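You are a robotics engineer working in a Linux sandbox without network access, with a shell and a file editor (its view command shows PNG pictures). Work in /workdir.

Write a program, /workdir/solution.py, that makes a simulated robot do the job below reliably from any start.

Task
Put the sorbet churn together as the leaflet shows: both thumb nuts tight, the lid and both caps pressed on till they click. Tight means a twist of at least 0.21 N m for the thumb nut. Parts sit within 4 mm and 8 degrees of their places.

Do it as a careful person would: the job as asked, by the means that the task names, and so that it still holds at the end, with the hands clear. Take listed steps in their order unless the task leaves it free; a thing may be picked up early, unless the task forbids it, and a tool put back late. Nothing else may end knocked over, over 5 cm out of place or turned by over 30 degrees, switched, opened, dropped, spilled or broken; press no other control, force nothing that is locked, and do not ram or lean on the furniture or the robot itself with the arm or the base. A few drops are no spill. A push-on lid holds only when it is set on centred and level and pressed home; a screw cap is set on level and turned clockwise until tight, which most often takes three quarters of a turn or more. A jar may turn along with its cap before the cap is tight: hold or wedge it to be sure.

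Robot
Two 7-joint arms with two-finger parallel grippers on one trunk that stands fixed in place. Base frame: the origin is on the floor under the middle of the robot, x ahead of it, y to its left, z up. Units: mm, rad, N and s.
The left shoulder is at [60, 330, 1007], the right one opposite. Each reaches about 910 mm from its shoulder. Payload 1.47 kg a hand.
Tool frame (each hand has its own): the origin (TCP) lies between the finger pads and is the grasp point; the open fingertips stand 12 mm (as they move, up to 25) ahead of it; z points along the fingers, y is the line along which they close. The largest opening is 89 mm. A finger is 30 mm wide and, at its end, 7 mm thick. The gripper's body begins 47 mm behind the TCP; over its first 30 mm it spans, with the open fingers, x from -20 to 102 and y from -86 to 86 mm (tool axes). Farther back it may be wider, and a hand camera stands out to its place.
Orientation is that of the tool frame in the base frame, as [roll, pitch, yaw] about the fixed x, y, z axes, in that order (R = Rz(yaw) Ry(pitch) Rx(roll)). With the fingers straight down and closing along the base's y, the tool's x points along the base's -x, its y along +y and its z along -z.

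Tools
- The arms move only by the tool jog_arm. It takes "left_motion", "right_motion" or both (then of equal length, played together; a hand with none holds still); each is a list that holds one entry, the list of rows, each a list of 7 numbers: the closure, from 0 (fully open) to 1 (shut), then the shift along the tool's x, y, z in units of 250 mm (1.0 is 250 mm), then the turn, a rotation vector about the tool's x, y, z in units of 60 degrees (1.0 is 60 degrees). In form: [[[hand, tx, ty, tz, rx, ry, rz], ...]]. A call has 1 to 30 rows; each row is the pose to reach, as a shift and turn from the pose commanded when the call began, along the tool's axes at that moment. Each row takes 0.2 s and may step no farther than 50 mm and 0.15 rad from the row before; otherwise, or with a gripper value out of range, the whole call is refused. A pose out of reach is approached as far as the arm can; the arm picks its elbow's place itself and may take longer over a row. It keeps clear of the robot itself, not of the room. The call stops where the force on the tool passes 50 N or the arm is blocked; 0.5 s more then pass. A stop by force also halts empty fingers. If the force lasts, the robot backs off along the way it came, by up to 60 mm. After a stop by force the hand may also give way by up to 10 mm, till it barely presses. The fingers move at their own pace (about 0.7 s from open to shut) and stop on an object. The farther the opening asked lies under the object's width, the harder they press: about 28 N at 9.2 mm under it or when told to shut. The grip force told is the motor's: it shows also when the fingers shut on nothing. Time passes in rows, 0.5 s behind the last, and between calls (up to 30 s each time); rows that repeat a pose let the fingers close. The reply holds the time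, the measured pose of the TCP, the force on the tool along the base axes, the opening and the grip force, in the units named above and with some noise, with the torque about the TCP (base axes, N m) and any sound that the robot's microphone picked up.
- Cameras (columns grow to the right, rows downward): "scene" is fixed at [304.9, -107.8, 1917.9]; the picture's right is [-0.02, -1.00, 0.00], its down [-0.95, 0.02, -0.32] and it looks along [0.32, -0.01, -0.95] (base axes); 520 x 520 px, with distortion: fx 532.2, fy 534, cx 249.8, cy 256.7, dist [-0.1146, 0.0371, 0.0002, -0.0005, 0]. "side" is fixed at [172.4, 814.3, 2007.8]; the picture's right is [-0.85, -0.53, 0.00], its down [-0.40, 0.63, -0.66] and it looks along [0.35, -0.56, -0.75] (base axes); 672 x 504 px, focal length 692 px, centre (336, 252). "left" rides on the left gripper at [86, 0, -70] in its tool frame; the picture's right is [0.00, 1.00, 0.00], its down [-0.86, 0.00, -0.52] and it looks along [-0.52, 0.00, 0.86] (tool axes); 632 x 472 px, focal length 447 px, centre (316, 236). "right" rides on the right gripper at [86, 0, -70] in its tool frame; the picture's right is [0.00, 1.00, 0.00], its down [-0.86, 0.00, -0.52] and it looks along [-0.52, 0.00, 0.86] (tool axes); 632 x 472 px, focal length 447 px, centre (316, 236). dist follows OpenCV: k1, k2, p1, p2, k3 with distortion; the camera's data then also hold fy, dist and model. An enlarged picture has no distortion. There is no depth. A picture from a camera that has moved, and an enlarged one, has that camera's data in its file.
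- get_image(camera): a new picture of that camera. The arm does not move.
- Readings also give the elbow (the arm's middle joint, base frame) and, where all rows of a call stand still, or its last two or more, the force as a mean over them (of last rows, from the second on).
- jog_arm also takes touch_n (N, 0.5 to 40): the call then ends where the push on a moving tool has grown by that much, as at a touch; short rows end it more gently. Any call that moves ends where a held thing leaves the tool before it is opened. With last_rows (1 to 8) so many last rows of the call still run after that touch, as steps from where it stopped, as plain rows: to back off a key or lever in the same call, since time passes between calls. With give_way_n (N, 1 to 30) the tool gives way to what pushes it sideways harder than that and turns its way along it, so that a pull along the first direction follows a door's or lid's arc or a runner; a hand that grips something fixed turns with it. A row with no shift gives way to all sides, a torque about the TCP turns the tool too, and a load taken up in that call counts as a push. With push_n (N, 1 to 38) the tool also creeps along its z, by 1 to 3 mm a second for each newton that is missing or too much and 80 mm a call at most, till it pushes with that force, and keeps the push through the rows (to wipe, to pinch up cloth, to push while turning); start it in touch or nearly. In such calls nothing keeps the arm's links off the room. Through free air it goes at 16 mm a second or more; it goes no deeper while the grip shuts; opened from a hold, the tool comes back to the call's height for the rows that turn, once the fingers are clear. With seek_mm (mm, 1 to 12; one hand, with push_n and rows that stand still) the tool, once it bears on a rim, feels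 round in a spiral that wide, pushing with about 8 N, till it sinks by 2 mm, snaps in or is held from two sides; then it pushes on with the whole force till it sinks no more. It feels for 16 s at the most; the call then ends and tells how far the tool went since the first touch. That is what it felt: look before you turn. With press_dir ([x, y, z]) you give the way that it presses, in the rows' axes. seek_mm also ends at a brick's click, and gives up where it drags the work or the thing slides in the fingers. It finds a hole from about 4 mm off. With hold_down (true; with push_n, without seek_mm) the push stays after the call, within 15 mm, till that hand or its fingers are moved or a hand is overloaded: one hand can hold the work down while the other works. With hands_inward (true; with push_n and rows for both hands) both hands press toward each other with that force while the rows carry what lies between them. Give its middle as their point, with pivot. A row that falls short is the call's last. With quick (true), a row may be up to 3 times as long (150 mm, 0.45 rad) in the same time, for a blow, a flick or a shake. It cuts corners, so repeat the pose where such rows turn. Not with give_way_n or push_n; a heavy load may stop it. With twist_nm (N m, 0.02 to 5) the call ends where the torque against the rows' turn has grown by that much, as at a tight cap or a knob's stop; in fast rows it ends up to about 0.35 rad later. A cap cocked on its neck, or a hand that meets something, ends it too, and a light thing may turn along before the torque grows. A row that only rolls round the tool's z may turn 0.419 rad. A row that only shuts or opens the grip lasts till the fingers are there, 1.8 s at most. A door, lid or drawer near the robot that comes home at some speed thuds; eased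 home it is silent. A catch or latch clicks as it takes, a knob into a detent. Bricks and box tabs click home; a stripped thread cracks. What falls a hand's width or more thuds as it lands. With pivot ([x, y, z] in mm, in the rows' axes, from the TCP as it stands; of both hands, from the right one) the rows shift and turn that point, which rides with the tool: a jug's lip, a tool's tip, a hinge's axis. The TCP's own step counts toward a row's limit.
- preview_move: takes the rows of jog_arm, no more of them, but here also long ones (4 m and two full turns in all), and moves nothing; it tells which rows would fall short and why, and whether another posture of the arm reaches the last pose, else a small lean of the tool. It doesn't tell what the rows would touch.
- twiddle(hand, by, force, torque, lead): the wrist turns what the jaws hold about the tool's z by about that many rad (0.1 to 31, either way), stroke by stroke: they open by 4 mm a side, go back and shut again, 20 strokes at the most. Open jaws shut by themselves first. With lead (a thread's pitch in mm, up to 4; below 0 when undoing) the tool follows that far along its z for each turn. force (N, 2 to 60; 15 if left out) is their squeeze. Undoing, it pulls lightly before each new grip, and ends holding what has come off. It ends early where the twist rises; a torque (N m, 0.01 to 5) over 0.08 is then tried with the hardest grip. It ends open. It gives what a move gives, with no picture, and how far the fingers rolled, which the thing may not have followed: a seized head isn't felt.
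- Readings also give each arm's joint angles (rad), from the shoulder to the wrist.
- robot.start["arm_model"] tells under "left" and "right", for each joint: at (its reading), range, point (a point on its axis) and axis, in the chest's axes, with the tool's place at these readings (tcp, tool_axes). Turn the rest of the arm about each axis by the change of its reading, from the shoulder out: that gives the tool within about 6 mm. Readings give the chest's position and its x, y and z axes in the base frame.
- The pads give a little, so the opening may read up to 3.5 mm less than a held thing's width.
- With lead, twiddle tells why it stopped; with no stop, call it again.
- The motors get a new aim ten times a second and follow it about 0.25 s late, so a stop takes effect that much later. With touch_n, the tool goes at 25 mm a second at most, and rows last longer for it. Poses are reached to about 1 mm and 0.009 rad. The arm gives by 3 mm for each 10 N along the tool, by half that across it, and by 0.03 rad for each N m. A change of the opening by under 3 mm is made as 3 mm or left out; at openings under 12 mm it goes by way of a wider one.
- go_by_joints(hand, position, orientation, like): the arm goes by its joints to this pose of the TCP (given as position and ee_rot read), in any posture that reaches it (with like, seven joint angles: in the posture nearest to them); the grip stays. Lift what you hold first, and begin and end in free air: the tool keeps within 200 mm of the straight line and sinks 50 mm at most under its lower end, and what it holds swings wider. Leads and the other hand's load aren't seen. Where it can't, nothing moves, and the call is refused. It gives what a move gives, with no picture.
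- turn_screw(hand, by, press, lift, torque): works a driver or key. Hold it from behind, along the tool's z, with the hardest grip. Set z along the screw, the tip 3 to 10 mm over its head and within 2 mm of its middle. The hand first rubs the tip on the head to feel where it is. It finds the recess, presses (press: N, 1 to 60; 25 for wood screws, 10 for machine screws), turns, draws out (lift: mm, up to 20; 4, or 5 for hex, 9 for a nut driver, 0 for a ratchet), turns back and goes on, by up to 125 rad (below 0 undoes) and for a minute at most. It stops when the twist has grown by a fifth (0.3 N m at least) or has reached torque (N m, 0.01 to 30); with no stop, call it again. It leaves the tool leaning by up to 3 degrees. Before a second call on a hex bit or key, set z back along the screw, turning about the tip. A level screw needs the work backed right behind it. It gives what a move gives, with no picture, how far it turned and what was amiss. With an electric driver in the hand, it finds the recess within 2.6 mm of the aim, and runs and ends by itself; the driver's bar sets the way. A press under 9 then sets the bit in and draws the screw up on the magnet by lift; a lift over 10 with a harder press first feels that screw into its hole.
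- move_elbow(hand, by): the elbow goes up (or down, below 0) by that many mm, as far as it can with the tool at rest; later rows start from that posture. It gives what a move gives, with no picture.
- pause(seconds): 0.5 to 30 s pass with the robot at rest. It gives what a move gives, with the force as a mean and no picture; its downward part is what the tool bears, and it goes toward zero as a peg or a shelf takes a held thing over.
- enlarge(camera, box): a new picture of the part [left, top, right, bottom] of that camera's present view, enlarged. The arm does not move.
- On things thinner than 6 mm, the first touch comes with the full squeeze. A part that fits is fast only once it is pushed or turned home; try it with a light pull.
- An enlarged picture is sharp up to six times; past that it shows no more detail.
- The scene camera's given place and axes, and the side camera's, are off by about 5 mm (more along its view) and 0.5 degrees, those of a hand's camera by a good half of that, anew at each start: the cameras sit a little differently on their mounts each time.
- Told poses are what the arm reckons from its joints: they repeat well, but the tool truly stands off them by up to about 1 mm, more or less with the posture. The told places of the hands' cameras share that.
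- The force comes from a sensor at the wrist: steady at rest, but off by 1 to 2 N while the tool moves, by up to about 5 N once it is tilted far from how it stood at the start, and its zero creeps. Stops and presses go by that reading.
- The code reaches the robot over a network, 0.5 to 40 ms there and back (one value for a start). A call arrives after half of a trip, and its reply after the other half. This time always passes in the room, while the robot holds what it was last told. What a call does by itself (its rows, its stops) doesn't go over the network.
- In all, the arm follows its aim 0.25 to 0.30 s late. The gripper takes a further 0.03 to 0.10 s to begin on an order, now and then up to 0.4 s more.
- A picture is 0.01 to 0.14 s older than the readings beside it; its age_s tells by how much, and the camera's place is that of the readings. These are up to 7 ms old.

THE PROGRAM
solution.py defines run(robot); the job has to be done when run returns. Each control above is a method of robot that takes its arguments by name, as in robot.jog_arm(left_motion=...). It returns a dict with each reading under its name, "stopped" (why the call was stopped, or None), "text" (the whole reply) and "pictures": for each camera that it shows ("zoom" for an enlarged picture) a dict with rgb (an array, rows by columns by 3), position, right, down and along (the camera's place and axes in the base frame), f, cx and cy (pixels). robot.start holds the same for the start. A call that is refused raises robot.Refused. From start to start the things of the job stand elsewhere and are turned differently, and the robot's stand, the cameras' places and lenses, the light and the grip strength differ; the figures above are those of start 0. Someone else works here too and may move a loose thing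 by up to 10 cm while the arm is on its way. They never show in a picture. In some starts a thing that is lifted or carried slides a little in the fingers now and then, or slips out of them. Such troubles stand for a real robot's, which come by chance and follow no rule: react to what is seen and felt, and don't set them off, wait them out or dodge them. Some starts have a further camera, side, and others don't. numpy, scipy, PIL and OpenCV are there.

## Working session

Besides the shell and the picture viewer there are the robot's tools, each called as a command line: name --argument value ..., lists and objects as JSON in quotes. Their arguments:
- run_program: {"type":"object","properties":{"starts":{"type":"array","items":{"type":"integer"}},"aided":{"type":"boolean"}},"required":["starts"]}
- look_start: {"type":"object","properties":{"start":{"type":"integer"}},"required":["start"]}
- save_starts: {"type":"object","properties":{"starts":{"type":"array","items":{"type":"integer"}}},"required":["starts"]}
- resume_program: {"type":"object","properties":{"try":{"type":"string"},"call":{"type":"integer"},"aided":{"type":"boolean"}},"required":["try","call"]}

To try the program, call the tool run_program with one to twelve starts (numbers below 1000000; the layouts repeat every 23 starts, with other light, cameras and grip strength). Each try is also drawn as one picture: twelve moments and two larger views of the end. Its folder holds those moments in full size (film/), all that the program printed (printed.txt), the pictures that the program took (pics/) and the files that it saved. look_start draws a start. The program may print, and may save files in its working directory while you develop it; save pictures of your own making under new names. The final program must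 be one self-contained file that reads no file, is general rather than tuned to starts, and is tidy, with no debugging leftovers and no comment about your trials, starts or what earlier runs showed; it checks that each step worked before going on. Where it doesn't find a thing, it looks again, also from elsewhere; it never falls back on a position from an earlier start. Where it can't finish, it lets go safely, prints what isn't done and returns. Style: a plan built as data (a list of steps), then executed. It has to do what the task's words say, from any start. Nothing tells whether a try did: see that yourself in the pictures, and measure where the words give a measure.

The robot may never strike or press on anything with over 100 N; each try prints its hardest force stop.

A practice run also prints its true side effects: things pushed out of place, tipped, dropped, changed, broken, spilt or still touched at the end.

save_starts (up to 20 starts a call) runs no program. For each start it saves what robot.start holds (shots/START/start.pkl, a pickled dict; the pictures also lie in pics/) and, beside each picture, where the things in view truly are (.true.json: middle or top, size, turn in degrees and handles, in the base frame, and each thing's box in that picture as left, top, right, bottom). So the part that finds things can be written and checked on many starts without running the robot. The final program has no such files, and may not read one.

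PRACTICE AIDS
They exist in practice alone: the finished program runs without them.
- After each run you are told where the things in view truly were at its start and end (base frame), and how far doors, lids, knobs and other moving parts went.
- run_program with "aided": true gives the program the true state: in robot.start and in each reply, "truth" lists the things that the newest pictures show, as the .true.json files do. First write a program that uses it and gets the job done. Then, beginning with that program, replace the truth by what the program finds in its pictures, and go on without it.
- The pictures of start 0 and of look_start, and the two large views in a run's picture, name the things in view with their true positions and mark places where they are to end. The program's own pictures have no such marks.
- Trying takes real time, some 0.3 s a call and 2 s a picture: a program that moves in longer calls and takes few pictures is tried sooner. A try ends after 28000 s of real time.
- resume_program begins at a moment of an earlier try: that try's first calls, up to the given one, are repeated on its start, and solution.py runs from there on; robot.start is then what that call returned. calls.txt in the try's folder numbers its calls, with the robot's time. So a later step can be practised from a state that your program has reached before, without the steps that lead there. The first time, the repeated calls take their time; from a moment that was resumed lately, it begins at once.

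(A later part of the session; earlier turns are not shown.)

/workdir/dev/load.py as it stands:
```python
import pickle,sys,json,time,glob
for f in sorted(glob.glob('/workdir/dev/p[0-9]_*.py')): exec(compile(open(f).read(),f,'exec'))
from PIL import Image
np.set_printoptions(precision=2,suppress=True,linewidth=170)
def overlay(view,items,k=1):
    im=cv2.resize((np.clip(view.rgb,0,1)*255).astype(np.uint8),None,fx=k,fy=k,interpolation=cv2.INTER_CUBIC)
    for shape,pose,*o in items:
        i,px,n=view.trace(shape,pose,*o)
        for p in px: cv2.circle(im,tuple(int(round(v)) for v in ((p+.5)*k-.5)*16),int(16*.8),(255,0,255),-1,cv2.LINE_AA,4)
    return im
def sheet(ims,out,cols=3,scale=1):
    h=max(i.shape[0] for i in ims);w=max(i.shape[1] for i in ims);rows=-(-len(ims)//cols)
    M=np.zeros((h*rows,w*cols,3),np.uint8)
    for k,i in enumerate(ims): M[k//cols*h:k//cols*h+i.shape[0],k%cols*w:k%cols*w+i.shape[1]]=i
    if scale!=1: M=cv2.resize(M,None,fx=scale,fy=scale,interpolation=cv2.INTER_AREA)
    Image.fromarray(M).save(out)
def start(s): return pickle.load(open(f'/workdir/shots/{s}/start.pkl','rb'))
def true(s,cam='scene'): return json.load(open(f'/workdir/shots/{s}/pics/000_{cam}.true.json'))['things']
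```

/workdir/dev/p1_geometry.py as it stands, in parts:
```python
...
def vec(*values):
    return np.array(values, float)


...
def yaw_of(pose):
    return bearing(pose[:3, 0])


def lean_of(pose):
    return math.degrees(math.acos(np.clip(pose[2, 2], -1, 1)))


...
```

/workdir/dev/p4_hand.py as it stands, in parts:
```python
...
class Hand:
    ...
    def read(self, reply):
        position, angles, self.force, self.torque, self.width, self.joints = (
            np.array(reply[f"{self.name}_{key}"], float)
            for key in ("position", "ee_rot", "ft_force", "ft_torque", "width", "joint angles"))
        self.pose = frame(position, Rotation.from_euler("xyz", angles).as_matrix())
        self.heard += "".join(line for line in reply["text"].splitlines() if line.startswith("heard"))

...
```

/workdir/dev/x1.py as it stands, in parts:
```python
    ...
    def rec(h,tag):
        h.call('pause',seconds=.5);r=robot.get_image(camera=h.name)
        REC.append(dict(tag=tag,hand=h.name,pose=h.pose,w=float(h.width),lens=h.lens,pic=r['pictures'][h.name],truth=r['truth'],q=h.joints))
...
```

run_program --starts '[0,2,7,11,15,18]' --aided true

```text
start 0: the program ran to its end; ended at 166 s after 98 calls; force stops 0; side effects: none; picture: runs/016_start0/film.png
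truly, at the start (base frame, mm): churn tub middle [627.0, -128.0, 818.0], turned -148.0 degrees; steel canister middle [749.0, -482.0, 794.0], turned -94.0 degrees; freezer pack middle [645.0, -314.0, 790.0], turned -4.0 degrees; freezer pack middle [642.0, -364.0, 790.0], turned -4.0 degrees; freezer pack middle [639.0, -414.0, 790.0], turned -4.0 degrees; freezer pack middle [635.0, -464.0, 790.0], turned -4.0 degrees; churn paddle middle [758.0, -357.0, 821.0], turned -94.0 degrees; cross bar middle [770.0, 160.0, 750.0], turned -90.0 degrees; crank middle [598.0, 121.0, 772.0], turned -115.0 degrees; wooden grip middle [678.0, 125.0, 762.0], turned 126.0 degrees; canister lid middle [657.0, 259.0, 755.0], turned 63.0 degrees; thumb nut middle [710.0, 170.0, 751.0], turned -90.0 degrees; thumb nut middle [852.0, 209.0, 747.0], turned -135.0 degrees; red hub cap middle [710.0, 52.0, 751.0], turned -90.0 degrees; green grip cap middle [648.0, 65.0, 751.0], turned -90.0 degrees
truly, at the end (base frame, mm): churn tub middle [627.0, -128.0, 818.0], turned -148.0 degrees; steel canister middle [749.0, -482.0, 794.0], turned -94.0 degrees; freezer pack middle [645.0, -314.0, 790.0], turned -4.0 degrees; freezer pack middle [642.0, -364.0, 790.0], turned -4.0 degrees; freezer pack middle [639.0, -414.0, 790.0], turned -4.0 degrees; freezer pack middle [635.0, -464.0, 790.0], turned -4.0 degrees; churn paddle middle [758.0, -357.0, 821.0], turned -94.0 degrees; cross bar middle [770.0, 160.0, 750.0], turned -90.0 degrees; crank middle [598.0, 121.0, 772.0], turned -115.0 degrees; wooden grip middle [678.0, 125.0, 762.0], turned 126.0 degrees; canister lid middle [657.0, 259.0, 755.0], turned 63.0 degrees; thumb nut middle [710.0, 170.0, 751.0], turned -90.0 degrees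; thumb nut middle [852.0, 209.0, 747.0], turned -135.0 degrees; red hub cap middle [710.0, 52.0, 751.0], turned -90.0 degrees; green grip cap middle [648.0, 65.0, 751.0], turned -90.0 degrees
 0.1   0.1  -0.2   0.22  0.08 -0.13]
    8 [ 0.   -0.4   0.4  -0.19  0.04  0.21]
    4 [ 0.    0.7   0.5  -0.19  0.04 -0.31]
    0 [ 0.1  -0.1  -0.3   0.31  0.01  0.21]
    -4 [-0.1  -0.1   0.1  -0.19  0.04 -0.31]
    -30 [ 0.1   0.1  -0.1   0.1  -0.06  0.21]
    30 [ 0.1   0.2   0.2   0.27 -0.41 -0.04]
    16 [ 0.2   0.3   0.3  -0.22 -0.02 -0.03]
    8 [ 0.1  -0.9   0.2  -0.22 -0.02 -0.03]
    4 [ 0.4   0.4   0.4   0.27 -0.08  0.02]
    0 [ 0.   -0.5  -0.6   0.27 -0.08 -0.03]
    -4 [ 0.3   0.4   0.5  -0.22 -0.02 -0.03]
    -30 [ 0.2   0.5   0.2  -0.22 -0.02 -0.03]
right 0 31 [ 592.62 -140.25 1015.71] margin 234 J7 1 0 err [-0.68  1.05 -1.09 -0.17  0.24  0.08] lens [ 0.56  0.83  0.49 -0.07  0.21  0.06]
right -50 20 [ 619.94 -123.86  980.02] margin 140 J7 63 -51 err [-0.86  0.84 -1.98  0.04  0.11  0.31] lens [1.23 0.26 0.55 0.06 0.09 0.07]
right -100 12 [ 628.03 -134.1   960.82] margin 78 J7 101 -99 err [-1.37  0.5  -1.58  0.05  0.27  0.17] lens [ 0.98 -0.07  0.3   0.03  0.04  0.12]
right 0 50 [ 546.63 -156.63  965.3 ] margin 364 J7 140 0 err [-1.27  0.47 -1.4   0.16  0.26  0.13] lens [ 0.58  0.56  0.09 -0.06  0.17  0.02]
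right 50 20 [ 624.15 -135.67  980.02] margin 140 J7 -25 51 err [-0.45  0.43 -1.48 -0.14  0.26  0.24] lens [ 0.29  1.03  0.11 -0.05  0.16  0.08]
right 100 12 [ 623.94 -122.62  960.82] margin 78 J7 -74 99 err [-1.36  0.48 -1.48 -0.13  0.16  0.13] lens [-0.03  0.68  0.21 -0.12  0.1   0.1 ]
right 0 5 [ 656.13 -117.62  977.03] margin 74 J7 23 0 err [-1.67  0.48 -1.57  0.34  0.35  0.22] lens [0.84 0.98 0.37 0.08 0.17 0.13]
    30 [ 0.1  -0.8  -0.7  -0.3  -0.01  0.02]
    16 [ 0.   -0.8   0.3   0.2  -0.01 -0.45]
    8 [ 0.3   0.4   0.1   0.3  -0.01  0.1 ]
    4 [-0.7   0.3  -0.7  -0.3   0.11  0.07]
    0 [ 0.3  -0.6   0.7   0.2  -0.47  0.06]
    -4 [ 0.2  -0.2  -0.5  -0.3   0.11  0.07]
    -30 [-0.5   0.2  -0.5   0.2  -0.01 -0.05]
    30 [-0.1   0.   -0.8  -0.04  0.3  -0.19]
    16 [ 1.1  -0.2   0.2   0.    0.27  0.32]
    8 [-0.6  -0.3  -0.6  -0.05 -0.23  0.32]
    4 [-0.4   0.8   0.1  -0.04 -0.23 -0.19]
    0 [-0.3   0.2   0.3   0.    0.27 -0.19]
    -4 [ 0.   -0.2  -0.2   0.    0.27 -0.19]
    -30 [ 0.4   0.2   0.1  -0.05 -0.23  0.32]
    30 [ 0.3   0.8   0.   -0.22 -0.02 -0.2 ]
    16 [ 0.5  -0.5   0.3  -0.22 -0.02  0.2 ]
    8 [ 0.2  -0.1  -0.1   0.27 -0.08  0.25]
    4 [-0.2  -0.1  -0.3   0.22  0.02 -0.28]
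    0 [ 0.1  -0.5   0.1  -0.28  0.07 -0.33]
    -4 [ 0.1   0.8  -0.3  -0.28  0.08  0.3 ]
    -30 [-0.3   0.    0.4   0.32  0.08  0.23]

start 2: the program ran to its end; ended at 170 s after 98 calls; force stops 0; side effects: none; picture: runs/016_start2/film.png
truly, at the start (base frame, mm): churn tub middle [648.0, -65.0, 818.0], turned -179.0 degrees; steel canister middle [730.0, -415.0, 794.0], turned -89.0 degrees; freezer pack middle [613.0, -257.0, 790.0], turned 1.0 degrees; freezer pack middle [613.0, -307.0, 790.0], turned 1.0 degrees; freezer pack middle [614.0, -357.0, 790.0], turned 1.0 degrees; freezer pack middle [615.0, -406.0, 790.0], turned 1.0 degrees; churn paddle middle [728.0, -290.0, 821.0], turned -89.0 degrees; cross bar middle [770.0, 210.0, 750.0], turned -90.0 degrees; crank middle [600.0, 250.0, 772.0], turned -94.0 degrees; wooden grip middle [671.0, 238.0, 762.0], turned 102.0 degrees; canister lid middle [680.0, 310.0, 755.0], turned -90.0 degrees; thumb nut middle [585.0, 343.0, 751.0], turned -147.0 degrees; thumb nut middle [854.0, 263.0, 747.0], turned -23.0 degrees; red hub cap middle [710.0, 102.0, 751.0], turned -90.0 degrees; green grip cap middle [648.0, 115.0, 751.0], turned -90.0 degrees; baking tray middle [688.0, 220.0, 746.0], turned -90.0 degrees
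truly, at the end (base frame, mm): churn tub middle [648.0, -65.0, 818.0], turned -179.0 degrees; steel canister middle [730.0, -415.0, 794.0], turned -89.0 degrees; freezer pack middle [613.0, -257.0, 790.0], turned 1.0 degrees; freezer pack middle [613.0, -307.0, 790.0], turned 1.0 degrees; freezer pack middle [614.0, -357.0, 790.0], turned 1.0 degrees; freezer pack middle [615.0, -406.0, 790.0], turned 1.0 degrees; churn paddle middle [728.0, -290.0, 821.0], turned -89.0 degrees; cross bar middle [770.0, 210.0, 750.0], turned -90.0 degrees; crank middle [600.0, 250.0, 772.0], turned -94.0 degrees; wooden grip middle [671.0, 238.0, 762.0], turned 102.0 degrees; canister lid middle [680.0, 310.0, 755.0], turned -90.0 degrees; thumb nut middle [585.0, 343.0, 751.0], turned -147.0 degrees; thumb nut middle [854.0, 263.0, 747.0], turned -23.0 degrees; red hub cap middle [710.0, 102.0, 751.0], turned -90.0 degrees; green grip cap middle [648.0, 115.0, 751.0], turned -90.0 degrees
6 [-0.3  -0.5  -1.2   0.17  0.2   0.1 ]
    8 [ 1.    0.5   0.8  -0.04 -0.23  0.1 ]
    4 [-0.5  -0.4  -0.3   0.21  0.25 -0.42]
    0 [-0.2  -0.1   0.2  -0.04 -0.23  0.1 ]
    -4 [ 0.2   0.5   0.2  -0.04 -0.23  0.1 ]
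    -30 [ 0.5  -0.4   0.1   0.04  0.23  0.1 ]
    30 [ 0.8  -0.3   0.4  -0.12  0.03 -0.03]
    16 [-0.4   0.3  -0.6  -0.12  0.03 -0.03]
    8 [ 0.6  -0.2   1.1   0.33 -0.17  0.04]
    4 [-0.4   0.1  -0.7  -0.12  0.03 -0.03]
    0 [-0.2   0.2   0.2  -0.12  0.03  0.09]
    -4 [-0.4   0.    0.   -0.12  0.03 -0.03]
    -30 [ 0.4  -0.7   0.1   0.43 -0.11 -0.41]
right 0 31 [ 614.73  -79.99 1015.71] margin 195 J7 2 0 err [-0.27  0.51  1.21  0.39  0.17  0.11] lens [ 1.   -1.33  0.32 -0.    0.03  0.03]
right -50 20 [640.63 -61.45 980.02] margin 100 J7 65 -51 err [ 0.23  0.85  0.52  0.2   0.22 -0.04] lens [ 0.35 -1.79  0.04 -0.08 -0.01  0.11]
right -100 12 [649.53 -71.   960.82] margin 37 J7 105 -99 err [ 0.03  0.5   0.92  0.04 -0.02  0.07] lens [-0.15 -1.49  0.02  0.04 -0.07  0.02]
right 0 50 [ 570.22 -100.05  965.3 ] margin 322 J7 123 0 err [-0.28  0.65  1.1   0.38 -0.25  0.14] lens [ 0.58 -1.34  0.13 -0.09  0.01  0.07]
right 50 20 [645.78 -72.87 980.02] margin 100 J7 -28 51 err [-0.32  0.63  0.72  0.14  0.05  0.21] lens [ 1.12 -0.58  0.43 -0.01 -0.01  0.03]
right 100 12 [644.51 -59.88 960.82] margin 37 J7 -79 99 err [-0.39  0.52  1.12  0.45  0.2   0.2 ] lens [ 0.65  0.12 -0.06 -0.08 -0.05  0.03]
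right 0 5 [676.2  -52.29 977.03] margin 34 J7 18 0 err [-0.3   0.51  0.63  0.4   0.16  0.06] lens [ 1.33 -1.56 -0.01  0.04 -0.06  0.06]
    30 [-0.3   0.1  -1.1  -0.2  -0.01 -0.18]
    16 [ 0.4   0.6   0.    0.3  -0.18  0.39]
    8 [-0.6  -0.2   0.   -0.2  -0.01 -0.18]
    4 [-0.5  -0.5  -0.5   0.03  0.39 -0.1 ]
    0 [ 0.3  -0.2  -0.3  -0.2  -0.01 -0.18]
    -4 [ 0.8   0.3   0.6   0.36 -0.24  0.4 ]
    -30 [-0.2   0.3   0.1  -0.09 -0.07 -0.03]
    30 [ 0.8  -0.3   0.    0.13  0.16 -0.08]
    16 [-0.4   0.3   0.2   0.13  0.16 -0.08]
    8 [ 0.1  -0.2  -0.4  -0.07 -0.36 -0.08]
    4 [-0.1  -0.3  -0.1  -0.37  0.36  0.38]
    0 [-0.2   0.3   0.    0.13  0.16 -0.13]
    -4 [ 0.4  -0.4   0.2  -0.03 -0.39 -0.08]
    -30 [ 0.    0.3  -0.4   0.22  0.08 -0.02]
    30 [ 0.    0.4  -0.3   0.33  0.29 -0.2 ]
    16 [ 0.   -0.5   0.1   0.18 -0.26  0.16]
    8 [ 0.2  -0.8   0.2  -0.33  0.04 -0.33]
    4 [-0.4   1.   -0.2   0.12 -0.16  0.25]
    0 [ 0.1  -0.4  -0.4   0.12 -0.16  0.25]
    -4 [-0.7   0.    0.2  -0.16  0.34 -0.31]
    -30 [ 0.    1.1   0.1   0.07  0.27 -0.05]

start 7: the program ran to its end; ended at 168 s after 98 calls; force stops 0; side effects: none; picture: runs/016_start7/film.png
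truly, at the start (base frame, mm): churn tub middle [679.0, -69.0, 818.0], turned 9.0 degrees; steel canister middle [750.0, -437.0, 794.0], turned -79.0 degrees; freezer pack middle [607.0, -301.0, 790.0], turned 11.0 degrees; freezer pack middle [616.0, -350.0, 790.0], turned 11.0 degrees; freezer pack middle [625.0, -400.0, 790.0], turned 11.0 degrees; freezer pack middle [635.0, -449.0, 790.0], turned 11.0 degrees; churn paddle middle [726.0, -314.0, 821.0], turned -79.0 degrees; cross bar middle [770.0, 210.0, 750.0], turned -90.0 degrees; crank middle [609.0, 221.0, 772.0], turned 89.0 degrees; wooden grip middle [819.0, 294.0, 758.0], turned -119.0 degrees; canister lid middle [680.0, 310.0, 755.0], turned -90.0 degrees; thumb nut middle [589.0, 297.0, 751.0], turned -90.0 degrees; thumb nut middle [715.0, 177.0, 751.0], turned 1.0 degrees; red hub cap middle [710.0, 102.0, 751.0], turned -90.0 degrees; green grip cap middle [648.0, 115.0, 751.0], turned -90.0 degrees; baking tray middle [688.0, 220.0, 746.0], turned -90.0 degrees
truly, at the end (base frame, mm): churn tub middle [679.0, -69.0, 818.0], turned 9.0 degrees; steel canister middle [750.0, -437.0, 794.0], turned -79.0 degrees; freezer pack middle [607.0, -301.0, 790.0], turned 11.0 degrees; freezer pack middle [616.0, -350.0, 790.0], turned 11.0 degrees; freezer pack middle [625.0, -400.0, 790.0], turned 11.0 degrees; freezer pack middle [635.0, -449.0, 790.0], turned 11.0 degrees; churn paddle middle [726.0, -314.0, 821.0], turned -79.0 degrees; cross bar middle [770.0, 210.0, 750.0], turned -90.0 degrees; crank middle [609.0, 221.0, 772.0], turned 89.0 degrees; wooden grip middle [819.0, 294.0, 758.0], turned -119.0 degrees; canister lid middle [680.0, 310.0, 755.0], turned -90.0 degrees; thumb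 nut middle [589.0, 297.0, 751.0], turned -90.0 degrees; thumb nut middle [715.0, 177.0, 751.0], turned 1.0 degrees; red hub cap middle [710.0, 102.0, 751.0], turned -90.0 degrees; green grip cap middle [648.0, 115.0, 751.0], turned -90.0 degrees
02]
    16 [-0.1   0.   -0.2   0.04  0.23 -0.02]
    8 [ 0.   -0.2   0.4  -0.32 -0.38 -0.02]
    4 [-0.2   0.1  -0.4   0.2  -0.2   0.04]
    0 [ 0.    0.1   0.1   0.08  0.28 -0.02]
    -4 [-0.3   0.   -1.    0.08  0.28 -0.02]
    -30 [ 0.2   0.1   0.9  -0.32 -0.38 -0.02]
    30 [ 0.2  -0.3   0.6  -0.26 -0.19 -0.29]
    16 [ 0.3  -0.2  -0.6   0.22  0.02  0.23]
    8 [-0.3   0.5  -0.1  -0.32  0.38 -0.27]
    4 [-0.6   0.3   0.5  -0.19 -0.07  0.21]
    0 [ 0.2  -0.7  -0.5   0.32  0.08  0.23]
    -4 [ 0.5   0.3   0.2   0.32  0.08 -0.28]
    -30 [-0.3  -0.5  -0.1  -0.16 -0.13 -0.29]
right 0 31 [ 645.37  -83.18 1015.71] margin 170 J7 2 0 err [ 1.17 -0.58 -0.59  0.12 -0.08 -0.01] lens [-0.77  1.29 -0.66 -0.   -0.05  0.02]
right -50 20 [671.72 -65.27 980.02] margin 75 J7 63 -51 err [ 1.22 -0.37 -0.18  0.    0.19  0.05] lens [ 0.01  1.24 -0.28 -0.01 -0.1   0.02]
right -100 12 [680.38 -75.04 960.82] margin 12 J7 102 -99 err [ 1.28 -0.94 -0.28  0.08  0.04 -0.42] lens [ 0.21  1.11  0.   -0.06 -0.04 -0.03]
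right 0 50 [ 600.39 -102.15  965.3 ] margin 296 J7 110 0 err [ 0.69 -0.55 -0.6  -0.2  -0.06  0.04] lens [-0.84  1.43 -0.65 -0.01 -0.07  0.01]
right 50 20 [676.59 -76.82 980.02] margin 75 J7 -31 51 err [ 0.89 -1.22 -0.18 -0.05 -0.19 -0.2 ] lens [-0.94  0.73 -0.17  0.05 -0.11  0.07]
right 100 12 [675.64 -63.8  960.82] margin 12 J7 -85 99 err [ 0.74 -1.1  -0.48 -0.11  0.1  -0.24] lens [-0.24  0.23 -0.07  0.09 -0.1   0.04]
right 0 5 [707.5  -56.98 977.03] margin 8 J7 13 0 err [ 0.4  -0.78 -0.57 -0.08 -0.05 -0.24] lens [-0.98  1.04 -0.14  0.06 -0.09  0.04]
    30 [ 0.2  -0.6   0.3  -0.03 -0.12 -0.13]
    16 [ 0.   -0.3   0.   -0.03 -0.12 -0.13]
    8 [-0.3  -0.4  -0.3  -0.03 -0.12  0.39]
    4 [ 0.4   0.6   0.3  -0.03  0.39 -0.13]
    0 [ 0.    0.   -0.8   0.09 -0.07  0.03]
    -4 [ 0.2   0.3   0.1   0.09 -0.18  0.03]
    -30 [-0.2  -0.5   0.6  -0.03  0.33  0.1 ]
    30 [ 0.4   0.   -1.   -0.08 -0.28 -0.31]
    16 [ 0.6  -0.6  -0.4  -0.23  0.17 -0.19]
    8 [ 0.    0.8  -0.1   0.24  0.29  0.32]
    4 [ 0.   -0.5   0.3  -0.12 -0.32 -0.31]
    0 [ 0.2  -0.2   0.6   0.44 -0.1   0.21]
    -4 [-0.4   0.5  -0.3  -0.28  0.2   0.21]
    -30 [-0.4   0.3  -0.1  -0.2   0.21 -0.31]
    30 [ 0.3  -0.9  -0.3  -0.28  0.07  0.07]
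    16 [ 0.1   0.7   0.4  -0.22 -0.02  0.09]
    8 [ 0.8  -0.6   0.2   0.26  0.18 -0.02]
    4 [0.   0.4  0.   0.26 0.18 0.1 ]
    0 [-0.9  -0.6  -0.1  -0.01 -0.5   0.06]
    -4 [ 0.2  -0.1  -0.5  -0.17  0.01  0.09]
    -30 [-0.1   0.2   0.8  -0.09 -0.02 -0.42]

start 11: the program ran to its end; ended at 162 s after 100 calls; force stops 0; side effects: none; picture: runs/016_start11/film.png
truly, at the start (base frame, mm): churn tub middle [595.0, -118.0, 818.0], turned -98.0 degrees; steel canister middle [820.0, -474.0, 794.0], turned -65.0 degrees; freezer pack middle [648.0, -378.0, 790.0], turned 25.0 degrees; freezer pack middle [669.0, -423.0, 790.0], turned 25.0 degrees; freezer pack middle [690.0, -469.0, 790.0], turned 25.0 degrees; freezer pack middle [711.0, -514.0, 790.0], turned 25.0 degrees; churn paddle middle [767.0, -361.0, 821.0], turned -65.0 degrees; cross bar middle [770.0, 160.0, 750.0], turned -90.0 degrees; crank middle [611.0, 138.0, 772.0], turned 86.0 degrees; wooden grip middle [671.0, 181.0, 762.0], turned -175.0 degrees; canister lid middle [680.0, 260.0, 755.0], turned -90.0 degrees; thumb nut middle [832.0, 143.0, 747.0], turned -40.0 degrees; thumb nut middle [588.0, 210.0, 751.0], turned -11.0 degrees; red hub cap middle [710.0, 52.0, 751.0], turned -90.0 degrees; green grip cap middle [648.0, 65.0, 751.0], turned -90.0 degrees; baking tray middle [688.0, 170.0, 746.0], turned -90.0 degrees
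truly, at the end (base frame, mm): churn tub middle [595.0, -118.0, 818.0], turned -98.0 degrees; steel canister middle [820.0, -474.0, 794.0], turned -65.0 degrees; freezer pack middle [648.0, -378.0, 790.0], turned 25.0 degrees; freezer pack middle [669.0, -423.0, 790.0], turned 25.0 degrees; freezer pack middle [690.0, -469.0, 790.0], turned 25.0 degrees; freezer pack middle [711.0, -514.0, 790.0], turned 25.0 degrees; churn paddle middle [767.0, -361.0, 821.0], turned -65.0 degrees; cross bar middle [770.0, 160.0, 750.0], turned -90.0 degrees; crank middle [611.0, 138.0, 772.0], turned 86.0 degrees; wooden grip middle [671.0, 181.0, 762.0], turned -175.0 degrees; canister lid middle [680.0, 260.0, 755.0], turned -90.0 degrees; thumb nut middle [832.0, 143.0, 747.0], turned -40.0 degrees; thumb nut middle [588.0, 210.0, 751.0], turned -11.0 degrees; red hub cap middle [710.0, 52.0, 751.0], turned -90.0 degrees; green grip cap middle [648.0, 65.0, 751.0], turned -90.0 degrees
0.27  0.15]
    4 [ 0.1   0.1  -0.2  -0.04 -0.23  0.04]
    0 [-0.1   0.2   0.2  -0.04 -0.23  0.1 ]
    -4 [-0.2  -0.1  -0.2   0.    0.27  0.1 ]
    -30 [ 0.2   0.4  -0.2   0.    0.27  0.1 ]
    30 [-0.1   0.6   0.3  -0.07 -0.28  0.14]
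    16 [-0.1   0.    0.2  -0.08  0.19  0.07]
    8 [ 0.6   0.1  -0.3   0.25  0.19 -0.3 ]
    4 [-0.6   0.1   0.2   0.16  0.13 -0.07]
    0 [ 0.3  -0.2  -0.1   0.16  0.13 -0.07]
    -4 [ 0.4   0.3   0.   -0.03 -0.12  0.12]
    -30 [-0.2  -0.4   0.4  -0.13 -0.18  0.12]
right 0 31 [ 561.07 -131.44 1015.71] margin 258 J7 -5 0 err [ 0.57 -0.74  1.41  0.12 -0.08 -0.22] lens [ 1.32  0.61  0.26 -0.01  0.11  0.07]
right -50 20 [ 587.8  -114.11  980.02] margin 164 J7 72 -51 err [ 0.5  -0.41  1.32 -0.06 -0.3  -0.22] lens [ 1.24 -0.27  0.23  0.08  0.17  0.04]
right -100 12 [ 596.25 -124.06  960.82] margin 102 J7 115 -99 err [ 0.65 -0.46  0.82  0.07 -0.19 -0.13] lens [ 1.44 -0.79  0.26  0.05  0.08  0.06]
right 0 50 [ 515.69 -149.43  965.3 ] margin 390 J7 61 0 err [ 0.29 -0.13  0.5   0.05  0.04 -0.03] lens [ 0.84  0.01  0.78 -0.    0.07  0.07]
right 50 20 [ 592.42 -125.76  980.02] margin 164 J7 121 51 err [ 0.72 -0.66  0.92 -0.17 -0.15 -0.13] lens [1.3  0.9  0.26 0.02 0.06 0.02]
right 100 12 [ 591.75 -112.73  960.82] margin 102 J7 111 99 err [  0.75  10.07 -13.78  -6.25  -1.07  37.17] lens [ 0.96  0.77  0.52 -0.14  0.01  0.11]
right 0 5 [ 623.75 -106.61  977.03] margin 98 J7 172 0 err [17.15 27.59 -6.87 -7.18  4.09  3.93] lens [1.41 0.53 0.21 0.06 0.11 0.01]
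    30 [-0.2   0.7   0.1   0.2  -0.01 -0.05]
    16 [-0.3  -0.5  -0.2  -0.36 -0.01 -0.  ]
    8 [ 0.4   0.2  -0.3   0.2   0.11 -0.05]
    4 [-0.5  -0.4   0.2   0.2   0.11 -0.05]
    0 [ 0.2   0.6  -0.4  -0.41  0.11 -0.08]
    -4 [ 0.1  -0.7   0.2   0.2   0.11 -0.05]
    -30 [0.1  0.2  0.5  0.09 0.11 0.03]
    30 [ 0.2   0.9  20.1  -5.9   7.56 25.81]
    16 [ 0.6   1.    5.4  -6.    7.48 24.89]
    8 [ 0.4   2.4  -3.   -6.04  7.44 24.32]
    4 [ 1.2   2.3  -7.4  -5.99  7.33 23.86]
    0 [  1.2    3.6  -12.6   -6.07   7.25  22.54]
    -4 [  1.1    5.8  -17.8   -6.15   7.18  21.23]
    -30 [  1.1    6.3  -43.6   -5.99   7.16  20.56]
    30 [  4.     6.     9.2    0.24   0.25 -64.91]
    16 [  6.4    6.8   -3.5    0.07   1.03 -61.05]
    8 [  12.5     8.5    -9.      2.71    1.76 -143.26]
    4 [ 11.7   19.1   -3.4    2.21   1.5  -53.32]
    0 [ 12.6   20.3   -6.9    1.7    1.75 -52.29]
    -4 [ 12.8   20.3  -10.8    1.88   2.2  -51.85]
    -30 [ 13.7   21.4  -35.8    1.89   2.19 -51.33]

start 15: the program ran to its end; ended at 155 s after 89 calls; force stops 0; side effects: none; picture: runs/016_start15/film.png
truly, at the start (base frame, mm): churn tub middle [682.0, -56.0, 818.0], turned 10.0 degrees; steel canister middle [719.0, -387.0, 794.0], turned -89.0 degrees; freezer pack middle [602.0, -228.0, 790.0], turned 1.0 degrees; freezer pack middle [603.0, -278.0, 790.0], turned 1.0 degrees; freezer pack middle [603.0, -328.0, 790.0], turned 1.0 degrees; freezer pack middle [604.0, -378.0, 790.0], turned 1.0 degrees; churn paddle middle [718.0, -262.0, 821.0], turned -89.0 degrees; cross bar middle [770.0, 210.0, 750.0], turned -90.0 degrees; crank middle [598.0, 170.0, 772.0], turned 89.0 degrees; wooden grip middle [825.0, 200.0, 758.0], turned 30.0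 degrees; canister lid middle [619.0, 329.0, 756.0], turned -75.0 degrees; thumb nut middle [641.0, 231.0, 751.0], turned -169.0 degrees; thumb nut middle [824.0, 252.0, 747.0], turned 89.0 degrees; red hub cap middle [710.0, 102.0, 751.0], turned -90.0 degrees; green grip cap middle [648.0, 115.0, 751.0], turned -90.0 degrees
truly, at the end (base frame, mm): churn tub middle [682.0, -56.0, 818.0], turned 10.0 degrees; steel canister middle [719.0, -387.0, 794.0], turned -89.0 degrees; freezer pack middle [602.0, -228.0, 790.0], turned 1.0 degrees; freezer pack middle [603.0, -278.0, 790.0], turned 1.0 degrees; freezer pack middle [603.0, -328.0, 790.0], turned 1.0 degrees; freezer pack middle [604.0, -378.0, 790.0], turned 1.0 degrees; churn paddle middle [718.0, -262.0, 821.0], turned -89.0 degrees; cross bar middle [770.0, 210.0, 750.0], turned -90.0 degrees; crank middle [598.0, 170.0, 772.0], turned 89.0 degrees; wooden grip middle [825.0, 200.0, 758.0], turned 30.0 degrees; canister lid middle [619.0, 329.0, 756.0], turned -75.0 degrees; thumb nut middle [641.0, 231.0, 751.0], turned -169.0 degrees; thumb nut middle [824.0, 252.0, 747.0], turned 89.0 degrees; red hub cap middle [710.0, 102.0, 751.0], turned -90.0 degrees; green grip cap middle [648.0, 115.0, 751.0], turned -90.0 degrees
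 -2.1   0.    0.25 -0.01  0.31]
    16 [-0.4   0.1   0.3  -0.2  -0.01 -0.18]
    8 [-0.2  -0.1   0.6  -0.2  -0.01 -0.18]
    4 [ 0.4   0.2  -0.5   0.3  -0.12  0.27]
    0 [ 0.6   0.2   0.5  -0.2  -0.01 -0.18]
    -4 [-0.6  -0.3   0.1   0.2  -0.07  0.29]
    -30 [ 0.   -0.2  -0.2  -0.09 -0.01 -0.37]
    30 [ 0.3  -0.5   0.3   0.19 -0.13  0.21]
    16 [-0.3  -0.3  -0.3  -0.1   0.5   0.21]
    8 [ 0.1   0.1   0.6  -0.31 -0.01 -0.31]
    4 [ 0.1   0.2   0.1   0.12 -0.22  0.21]
    0 [ 0.   -0.1   0.    0.12 -0.22  0.21]
    -4 [ 0.3  -0.4  -0.4   0.33  0.22 -0.31]
    -30 [-0.4   0.2   0.4  -0.39 -0.02 -0.31]
    30 [-0.4  -0.7   0.5  -0.19 -0.08  0.16]
    16 [-0.3   0.2  -0.3  -0.22 -0.02 -0.2 ]
    8 [ 0.2  -0.1   0.   -0.22 -0.02 -0.31]
    4 [-0.1   0.    0.5   0.23 -0.23  0.27]
    0 [ 0.   -0.2  -0.2  -0.22 -0.02  0.26]
    -4 [ 0.7  -0.5  -0.6   0.37  0.11 -0.28]
    -30 [-0.2   0.1  -0.1  -0.14  0.29 -0.24]
right 0 31 [ 648.6   -70.71 1015.71] margin 163 J7 4 0 err [ 0.   -0.91  0.51  0.41 -0.13  0.08] lens [-0.75 -1.66 -0.4   0.01  0.04 -0.03]
right -50 20 [674.66 -52.39 980.02] margin 67 J7 63 -51 err [-0.04 -0.79  1.22  0.15  0.11 -0.18] lens [-0.93 -0.97 -0.61  0.05 -0.03 -0.03]
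skip -100 4.570478303038726
right 0 50 [603.93 -90.39 965.3 ] margin 288 J7 66 0 err [-0.07 -0.39  0.6   0.34 -0.08  0.1 ] lens [-0.59 -1.47 -0.67  0.03  0.02  0.  ]
right 50 20 [679.71 -63.85 980.02] margin 67 J7 -43 51 err [ 0.61 -0.45  0.82  0.1  -0.06 -0.15] lens [ 0.21 -1.23  0.14 -0.08  0.03  0.01]
skip 100 4.5704783030386125
skip 0 0.8531327921172078
    30 [-0.3  -1.2   0.   -0.03 -0.3   0.05]
    16 [ 0.8   0.2  -0.3   0.2   0.33  0.06]
    8 [-0.3   0.4   0.   -0.03 -0.3  -0.41]
    4 [-0.6  -0.5   0.4  -0.03 -0.18  0.1 ]
    0 [ 0.3   0.3  -0.3   0.2   0.22  0.18]
    -4 [0.   0.1  0.   0.2  0.22 0.18]
    -30 [ 0.3   0.    0.3  -0.41 -0.12 -0.13]
    30 [-0.2  -0.4   0.4   0.22  0.08 -0.02]
    16 [-0.2  -0.3   0.2   0.05 -0.39 -0.02]
    8 [ 0.5   0.    0.2  -0.2   0.29 -0.02]
    4 [-0.3   0.2  -0.4  -0.29  0.19 -0.02]
    0 [ 0.2  -0.2   0.4   0.1  -0.5   0.04]
    -4 [-0.1  -0.4   0.1   0.26  0.05 -0.02]
    -30 [ 0.8   0.6  -0.1  -0.16  0.17 -0.02]
    30 [ 0.5   0.   -0.1  -0.17 -0.33  0.02]
    16 [-0.1  -0.1  -0.3   0.08  0.15  0.09]
    8 [ 0.   -0.5   0.7   0.08  0.15  0.09]
    4 [ 0.5   0.8  -0.2  -0.17 -0.33 -0.49]
    0 [-0.2  -0.3  -0.1   0.03  0.12  0.09]
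    -4 [-0.1  -0.6   0.2   0.03  0.12  0.09]
    -30 [ 0.    0.7  -0.3   0.03  0.12  0.09]

start 18: the program crashed; ended at 15 s after 5 calls; force stops 0; side effects: none; picture: runs/016_start18/film.png
truly, at the start (base frame, mm): churn tub middle [697.0, 32.0, 818.0], turned 170.0 degrees; steel canister middle [783.0, -326.0, 794.0], turned -74.0 degrees; freezer pack middle [629.0, -203.0, 790.0], turned 16.0 degrees; freezer pack middle [643.0, -251.0, 790.0], turned 16.0 degrees; freezer pack middle [656.0, -299.0, 790.0], turned 16.0 degrees; freezer pack middle [670.0, -348.0, 790.0], turned 16.0 degrees; churn paddle middle [750.0, -206.0, 821.0], turned -74.0 degrees; cross bar middle [770.0, 310.0, 750.0], turned -90.0 degrees; crank middle [609.0, 306.0, 772.0], turned 174.0 degrees; wooden grip middle [659.0, 254.0, 762.0], turned -130.0 degrees; canister lid middle [616.0, 410.0, 755.0], turned 34.0 degrees; thumb nut middle [849.0, 277.0, 747.0], turned -71.0 degrees; thumb nut middle [710.0, 260.0, 751.0], turned -90.0 degrees; red hub cap middle [710.0, 202.0, 751.0], turned -90.0 degrees; green grip cap middle [648.0, 215.0, 751.0], turned -90.0 degrees; baking tray middle [688.0, 320.0, 746.0], turned -90.0 degrees
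truly, at the end (base frame, mm): churn tub middle [697.0, 32.0, 818.0], turned 170.0 degrees; steel canister middle [783.0, -326.0, 794.0], turned -74.0 degrees; freezer pack middle [629.0, -203.0, 790.0], turned 16.0 degrees; freezer pack middle [643.0, -251.0, 790.0], turned 16.0 degrees; freezer pack middle [656.0, -299.0, 790.0], turned 16.0 degrees; freezer pack middle [670.0, -348.0, 790.0], turned 16.0 degrees; churn paddle middle [750.0, -206.0, 821.0], turned -74.0 degrees; cross bar middle [770.0, 310.0, 750.0], turned -90.0 degrees; crank middle [609.0, 306.0, 772.0], turned 174.0 degrees; wooden grip middle [659.0, 254.0, 762.0], turned -130.0 degrees; canister lid middle [616.0, 410.0, 755.0], turned 34.0 degrees; thumb nut middle [849.0, 277.0, 747.0], turned -71.0 degrees; thumb nut middle [710.0, 260.0, 751.0], turned -90.0 degrees; red hub cap middle [710.0, 202.0, 751.0], turned -90.0 degrees; green grip cap middle [648.0, 215.0, 751.0], turned -90.0 degrees; baking tray middle [719.0, -282.0, 753.0], turned -74.0 degrees
left [ 340.7  379.7 1080.2] [ 0.11 -0.67 -0.19  2.29 -0.12  1.52 -0.03] [-79.9, 355.9, 1268.1] [-0.54  0.11 -0.07  0.07  0.11  0.05]
Traceback (most recent call last):
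  File "solution.py", line 920, in run
    h.go(frame((430,380*h.side,1080),h.pose[:3,:3]));h.unwind();h.go(tool_pose((340,380*h.side,1080),0));r=h.call('move_elbow',hand=h.name,by=200);h.reset()
    ~~~~^^^^^^^^^^^^^^^^^^^^^^^^^^^^^^^^^^^^^^^^^^^^
  File "solution.py", line 869, in go
    return self.follow(self.between(self.aim, nudged(goal, self.trim), pace), **options)
           ~~~~~~~~~~~^^^^^^^^^^^^^^^^^^^^^^^^^^^^^^^^^^^^^^^^^^^^^^^^^^^^^^^^^^^^^^^^^^
  File "solution.py", line 865, in follow
    raise Trouble(stopped)
<run_path>.Trouble: stopped in row 5 (right hand): the arm was blocked; the commanded pose is now the measured one
```

```bash
cd /workdir; cat > /tmp/g.py <<'E'
exec(open('/workdir/dev/load.py').read())
for s in range(20):
    d=start(s); print(s,vec(*d['left_joint angles']),d['left_elbow'],'|',vec(*d['right_joint angles']),d['right_elbow'])
for s in (11,7):
    for r in pickle.load(open(f'/workdir/runs/016_start{s}/rec.pkl','rb'))[1:]:
        print(s,r['hand'],r['pose'][:3,3].round(),round(yaw_of(r['pose'])),round(180-lean_of(r['pose'])),r['q'])
print(start(0)['arm_model']['right'])
E
python3 /tmp/g.py; cat runs/016_start18/calls.txt; head -2 runs/016_start{0,2,7,11,15}/printed.txt | grep -v "^$"
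```

```text
0 [-0.15  0.14 -0.48  1.73  0.07  1.29  2.49] [143.1, 366.8, 1290.0] | [ 1.32 -0.73 -0.69  2.02 -0.44  1.7  -2.44] [52.0, -497.9, 1253.0]
1 [ 1.19 -0.44 -0.89  2.14 -0.35  1.31 -2.7 ] [62.0, 432.8, 1286.1] | [ 1.01 -0.38 -0.34  1.96 -0.12  1.55 -2.44] [41.0, -393.2, 1296.8]
2 [ 0.7  -0.24 -0.24  2.04 -0.06  1.34 -2.67] [51.9, 352.8, 1303.9] | [-0.74 -0.64 -0.04  2.46 -0.03  1.33  2.37] [-40.1, -240.9, 1273.0]
3 [ 1.03 -0.32 -0.54  2.07 -0.17  1.35 -2.59] [58.0, 386.9, 1299.0] | [ 0.96 -0.33 -0.29  1.9  -0.09  1.55 -2.45] [45.9, -375.9, 1301.0]
4 [-0.93 -0.26  0.14  1.93  0.04  1.48  2.34] [51.1, 305.2, 1303.9] | [ 1.1  -0.53 -0.43  2.07 -0.21  1.56 -2.41] [31.1, -435.8, 1283.7]
5 [-0.61 -0.25 -0.13  1.86 -0.03  1.53  2.41] [39.1, 323.1, 1304.1] | [ 1.05 -0.2  -0.52  1.98 -0.1   1.33 -2.58] [77.0, -354.0, 1303.1]
6 [-0.9  -0.26  0.15  1.93  0.04  1.47  2.38] [50.1, 306.1, 1304.1] | [-0.81 -0.64  0.03  2.38  0.02  1.41  2.35] [-30.0, -233.2, 1272.8]
7 [ 0.7  -0.21 -0.23  2.03 -0.05  1.32 -2.65] [59.8, 346.0, 1304.0] | [-0.77 -0.61 -0.04  2.16 -0.02  1.59  2.34] [-29.9, -245.0, 1278.0]
8 [-0.5   0.14 -0.27  1.79  0.04  1.22  2.36] [133.9, 386.0, 1290.1] | [-0.76 -0.6   0.01  2.15  0.    1.6   2.39] [-28.9, -245.9, 1277.9]
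9 [ 0.09  0.15  0.41  1.67 -0.06  1.33 -2.62] [149.9, 299.9, 1289.1] | [-1.33 -0.28  0.35  2.13  0.1   1.28  2.13] [68.9, -292.0, 1301.9]
10 [-0.65 -0.27  0.06  2.05  0.02  1.36  2.54] [41.0, 311.0, 1302.9] | [ 1.03 -0.68 -0.68  2.15 -0.41  1.55 -2.66] [10.1, -477.0, 1261.0]
11 [ 0.47 -0.12  0.03  1.94  0.    1.31 -2.63] [75.2, 319.9, 1304.0] | [-1.3  -0.28  0.34  2.09  0.1   1.32  2.15] [67.0, -292.0, 1302.0]
12 [-0.57 -0.27 -0.21  1.97 -0.06  1.44  2.38] [31.0, 323.9, 1303.0] | [ 0.99 -0.32 -0.3   1.95 -0.09  1.5  -2.44] [49.0, -375.9, 1300.8]
13 [-0.21  0.14 -0.42  1.69  0.06  1.33  2.5 ] [142.0, 369.0, 1291.0] | [-0.57 -0.28 -0.28  1.97 -0.08  1.43  2.31] [26.1, -325.9, 1303.1]
14 [ 0.68 -0.31 -0.25  2.06 -0.08  1.38 -2.69] [36.0, 366.0, 1300.9] | [-0.72 -0.64 -0.04  2.32 -0.02  1.46  2.39] [-40.2, -244.0, 1274.0]
15 [-0.44  0.14 -0.29  1.58  0.04  1.43  2.41] [134.8, 382.1, 1289.9] | [-0.74 -0.64 -0.04  2.45 -0.02  1.33  2.37] [-39.8, -241.1, 1272.9]
16 [-0.87 -0.27  0.16  2.02  0.04  1.39  2.42] [48.1, 302.9, 1303.1] | [-0.83 -0.6   0.01  2.15  0.    1.59  2.32] [-23.1, -239.2, 1277.9]
17 [-0.49  0.14 -0.27  1.79  0.04  1.21  2.37] [135.1, 385.1, 1290.1] | [-0.78 -0.61  0.01  2.19  0.01  1.57  2.37] [-28.8, -242.1, 1277.0]
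18 [ 1.33 -0.44 -0.92  2.14 -0.36  1.3  -2.58] [77.1, 434.0, 1285.9] | [ 1.41 -0.52 -0.85  2.15 -0.39  1.37 -2.43] [81.1, -449.1, 1278.9]
19 [ 0.64 -0.41 -0.27  2.1  -0.11  1.44 -2.74] [10.9, 384.0, 1295.9] | [ 1.45 -0.38 -0.87  2.05 -0.29  1.35 -2.46] [90.2, -410.9, 1292.1]
11 left [ 669.  170. 1006.] 0 31 [ 0.07  0.19  0.22  1.9  -0.35  0.56  0.54]
11 left [ 566.  -94. 1017.] -40 31 [ 0.26  0.3   0.48  1.77 -0.25  0.57  0.17]
11 left [ 595. -110.  981.] -90 20 [ 0.18  0.73  0.68  1.2  -0.18  1.11 -0.83]
11 left [529. -63. 966.] -40 50 [ 0.61  0.17  0.12  2.3   0.17 -0.21 -0.16]
11 left [ 587. -119.  981.] 10 20 [ 1.33  0.83 -0.93  1.18  0.41  1.15  0.72]
11 right [ 698. -426. 1004.] 0 31 [-0.33  0.24  0.17  1.85  0.1   0.53 -0.24]
11 right [ 560. -131. 1014.] 22 31 [-0.06 -0.14  0.43  2.26  0.12  0.47 -0.09]
11 right [ 587. -114.  979.] -28 20 [-0.1   0.23  0.64  1.84 -0.52  0.99  1.26]
11 right [ 596. -124.  960.] -78 12 [ 0.06  0.44  0.49  1.53 -0.41  1.31  2.01]
11 right [ 515. -149.  965.] 22 50 [-0.79 -0.27  0.89  2.6  -1.12 -0.4   1.06]
11 right [ 592. -125.  979.] 72 20 [ 0.19  0.81  0.11  0.83 -2.92 -1.32  2.11]
11 right [ 591. -123.  975.] 85 18 [ 0.23  1.03  0.08  0.47 -2.92 -1.53  1.94]
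11 right [ 607. -134.  984.] 17 12 [ 0.41  1.04 -0.63  0.44 -2.48 -1.55  3.  ]
7 left [ 669.  220. 1005.] 0 31 [ 0.05  0.15  0.15  1.96 -0.26  0.51  0.39]
7 left [ 649.  -49. 1015.] -32 31 [ 0.27  0.43  0.36  1.58 -0.25  0.63  0.15]
7 left [679. -60. 980.] -83 20 [ 0.23  0.92  0.58  0.81 -0.19  1.26 -0.85]
7 left [609. -22. 964.] -33 50 [ 0.54  0.28  0.03  2.15 -0.01 -0.16 -0.  ]
7 left [672. -70. 980.] 17 20 [ 0.93  0.93 -0.62  0.81  0.23  1.27  0.84]
7 right [ 642. -368. 1006.] 0 31 [-0.01  0.03 -0.06  2.11  0.09  0.46 -0.14]
7 right [ 644.  -83. 1016.] 23 31 [ 0.25  0.18  0.16  1.89 -0.06  0.53  0.04]
7 right [670. -65. 980.] -27 20 [ 0.52  0.52 -0.04  1.37 -0.31  1.06  1.09]
7 right [679. -74. 961.] -77 12 [ 0.53  0.86 -0.14  0.8  -0.1   1.53  1.78]
7 right [ 600. -102.  966.] 23 50 [ 0.18  0.16  0.05  2.05 -2.03 -0.14  1.92]
7 right [676. -76. 980.] 73 20 [-0.47  0.97  1.33  1.33 -0.75  1.22 -0.55]
7 right [675. -63. 961.] 123 12 [-0.07  1.12  1.23  0.75 -0.81  1.68 -1.49]
7 right [707. -56. 978.] 23 5 [ 0.09  1.04  0.97  0.67 -0.81  1.58  0.23]
{'at': [1.32139, -0.72641, -0.6915, 2.02528, -0.44192, 1.70239, -2.437], 'range': [[-3.05433, 3.05433], [-2.02458, 2.05949], [-3.05433, 3.05433], [-0.05236, 3.15905], [-3.05433, 3.05433], [-1.65806, 3.10669], [-3.05433, 3.05433]], 'point': [[60.0, -330.0, 0.0], [60.0, -330.0, 0.0], [12.0, -518.6, 219.1], [51.9, -497.5, 245.9], [324.9, -308.6, 360.4], [324.9, -308.6, 360.4], [382.8, -259.4, 263.4]], 'axis': [[0.0, 0.0, 1.0], [-0.9691, 0.2468, 0.0], [-0.1639, -0.6436, 0.7476], [-0.6288, 0.6521, 0.4235], [0.7549, 0.6426, 0.1314], [-0.6482, 0.7615, -0.0005], [0.0005, -0.0002, -1.0]], 'slides': [False, False, False, False, False, False, False], 'tcp': [382.9, -259.4, 113.6], 'tool_axes': [[-1.0, -0.0006, -0.0005], [-0.0006, 1.0,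 -0.0002], [0.0005, -0.0002, -1.0]]}
1 1.8 s jog_arm
2 7.8 s jog_arm
3 11.1 s jog_arm
4 12.1 s move_elbow
5 15.3 s jog_arm
==> runs/016_start0/printed.txt <==
left [ 340.1  379.3 1079.6] [ 0.26 -0.69 -0.28  2.29 -0.18  1.54  0.04] [-80.1, 382.0, 1263.9] [ 0.5   0.31 -0.3  -0.11  0.03  0.07]
right [ 340.1 -379.7 1080.1] [ 0.27 -0.7  -0.3   2.29 -0.19  1.54  0.05] [-80.1, -384.9, 1263.9] [-0.4  -0.31  0.4   0.   -0.    0.02]
==> runs/016_start2/printed.txt <==
left [ 340.2  379.4 1079.5] [-0.06 -0.67 -0.07  2.29 -0.05  1.51 -0.12] [-79.0, 325.0, 1270.0] [ 0.4  -0.67  0.   -0.06  0.1  -0.05]
right [ 340.3 -379.5 1080.4] [-0.04 -0.66 -0.09  2.29 -0.05  1.51 -0.11] [-78.0, -329.1, 1271.0] [-0.3   0.91  0.9   0.03  0.13 -0.04]
==> runs/016_start7/printed.txt <==
left [ 340.2  380.1 1080.1] [-0.06 -0.66 -0.08  2.29 -0.05  1.51 -0.12] [-79.1, 324.9, 1269.9] [ 0.    0.32 -0.4  -0.05  0.16 -0.03]
right [ 339.7 -380.4 1080.2] [-0.07 -0.67 -0.07  2.29 -0.04  1.51 -0.13] [-79.1, -323.1, 1269.9] [ 0.4  -0.71  0.7  -0.01  0.15 -0.04]
==> runs/016_start11/printed.txt <==
left [ 340.   379.1 1080.2] [-0.06 -0.67 -0.07  2.29 -0.05  1.51 -0.12] [-80.0, 325.1, 1269.9] [ 1.1  -0.   -0.1   0.    0.01  0.02]
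right [ 340.6 -380.3 1079.7] [-0.37 -0.67  0.13  2.29  0.08  1.51 -0.27] [-69.0, -272.9, 1268.9] [-0.7  -0.09  0.6  -0.    0.02 -0.09]
==> runs/016_start15/printed.txt <==
left [ 340.7  380.5 1079.7] [ 0.13 -0.68 -0.21  2.29 -0.13  1.52 -0.02] [-81.9, 359.0, 1267.2] [-0.1  -0.58 -0.1  -0.07  0.1   0.02]
right [ 339.  -381.4 1079.9] [-0.05 -0.67 -0.09  2.29 -0.05  1.51 -0.12] [-80.0, -328.2, 1269.9] [ 0.46  0.78  0.93 -0.    0.09  0.07]
```

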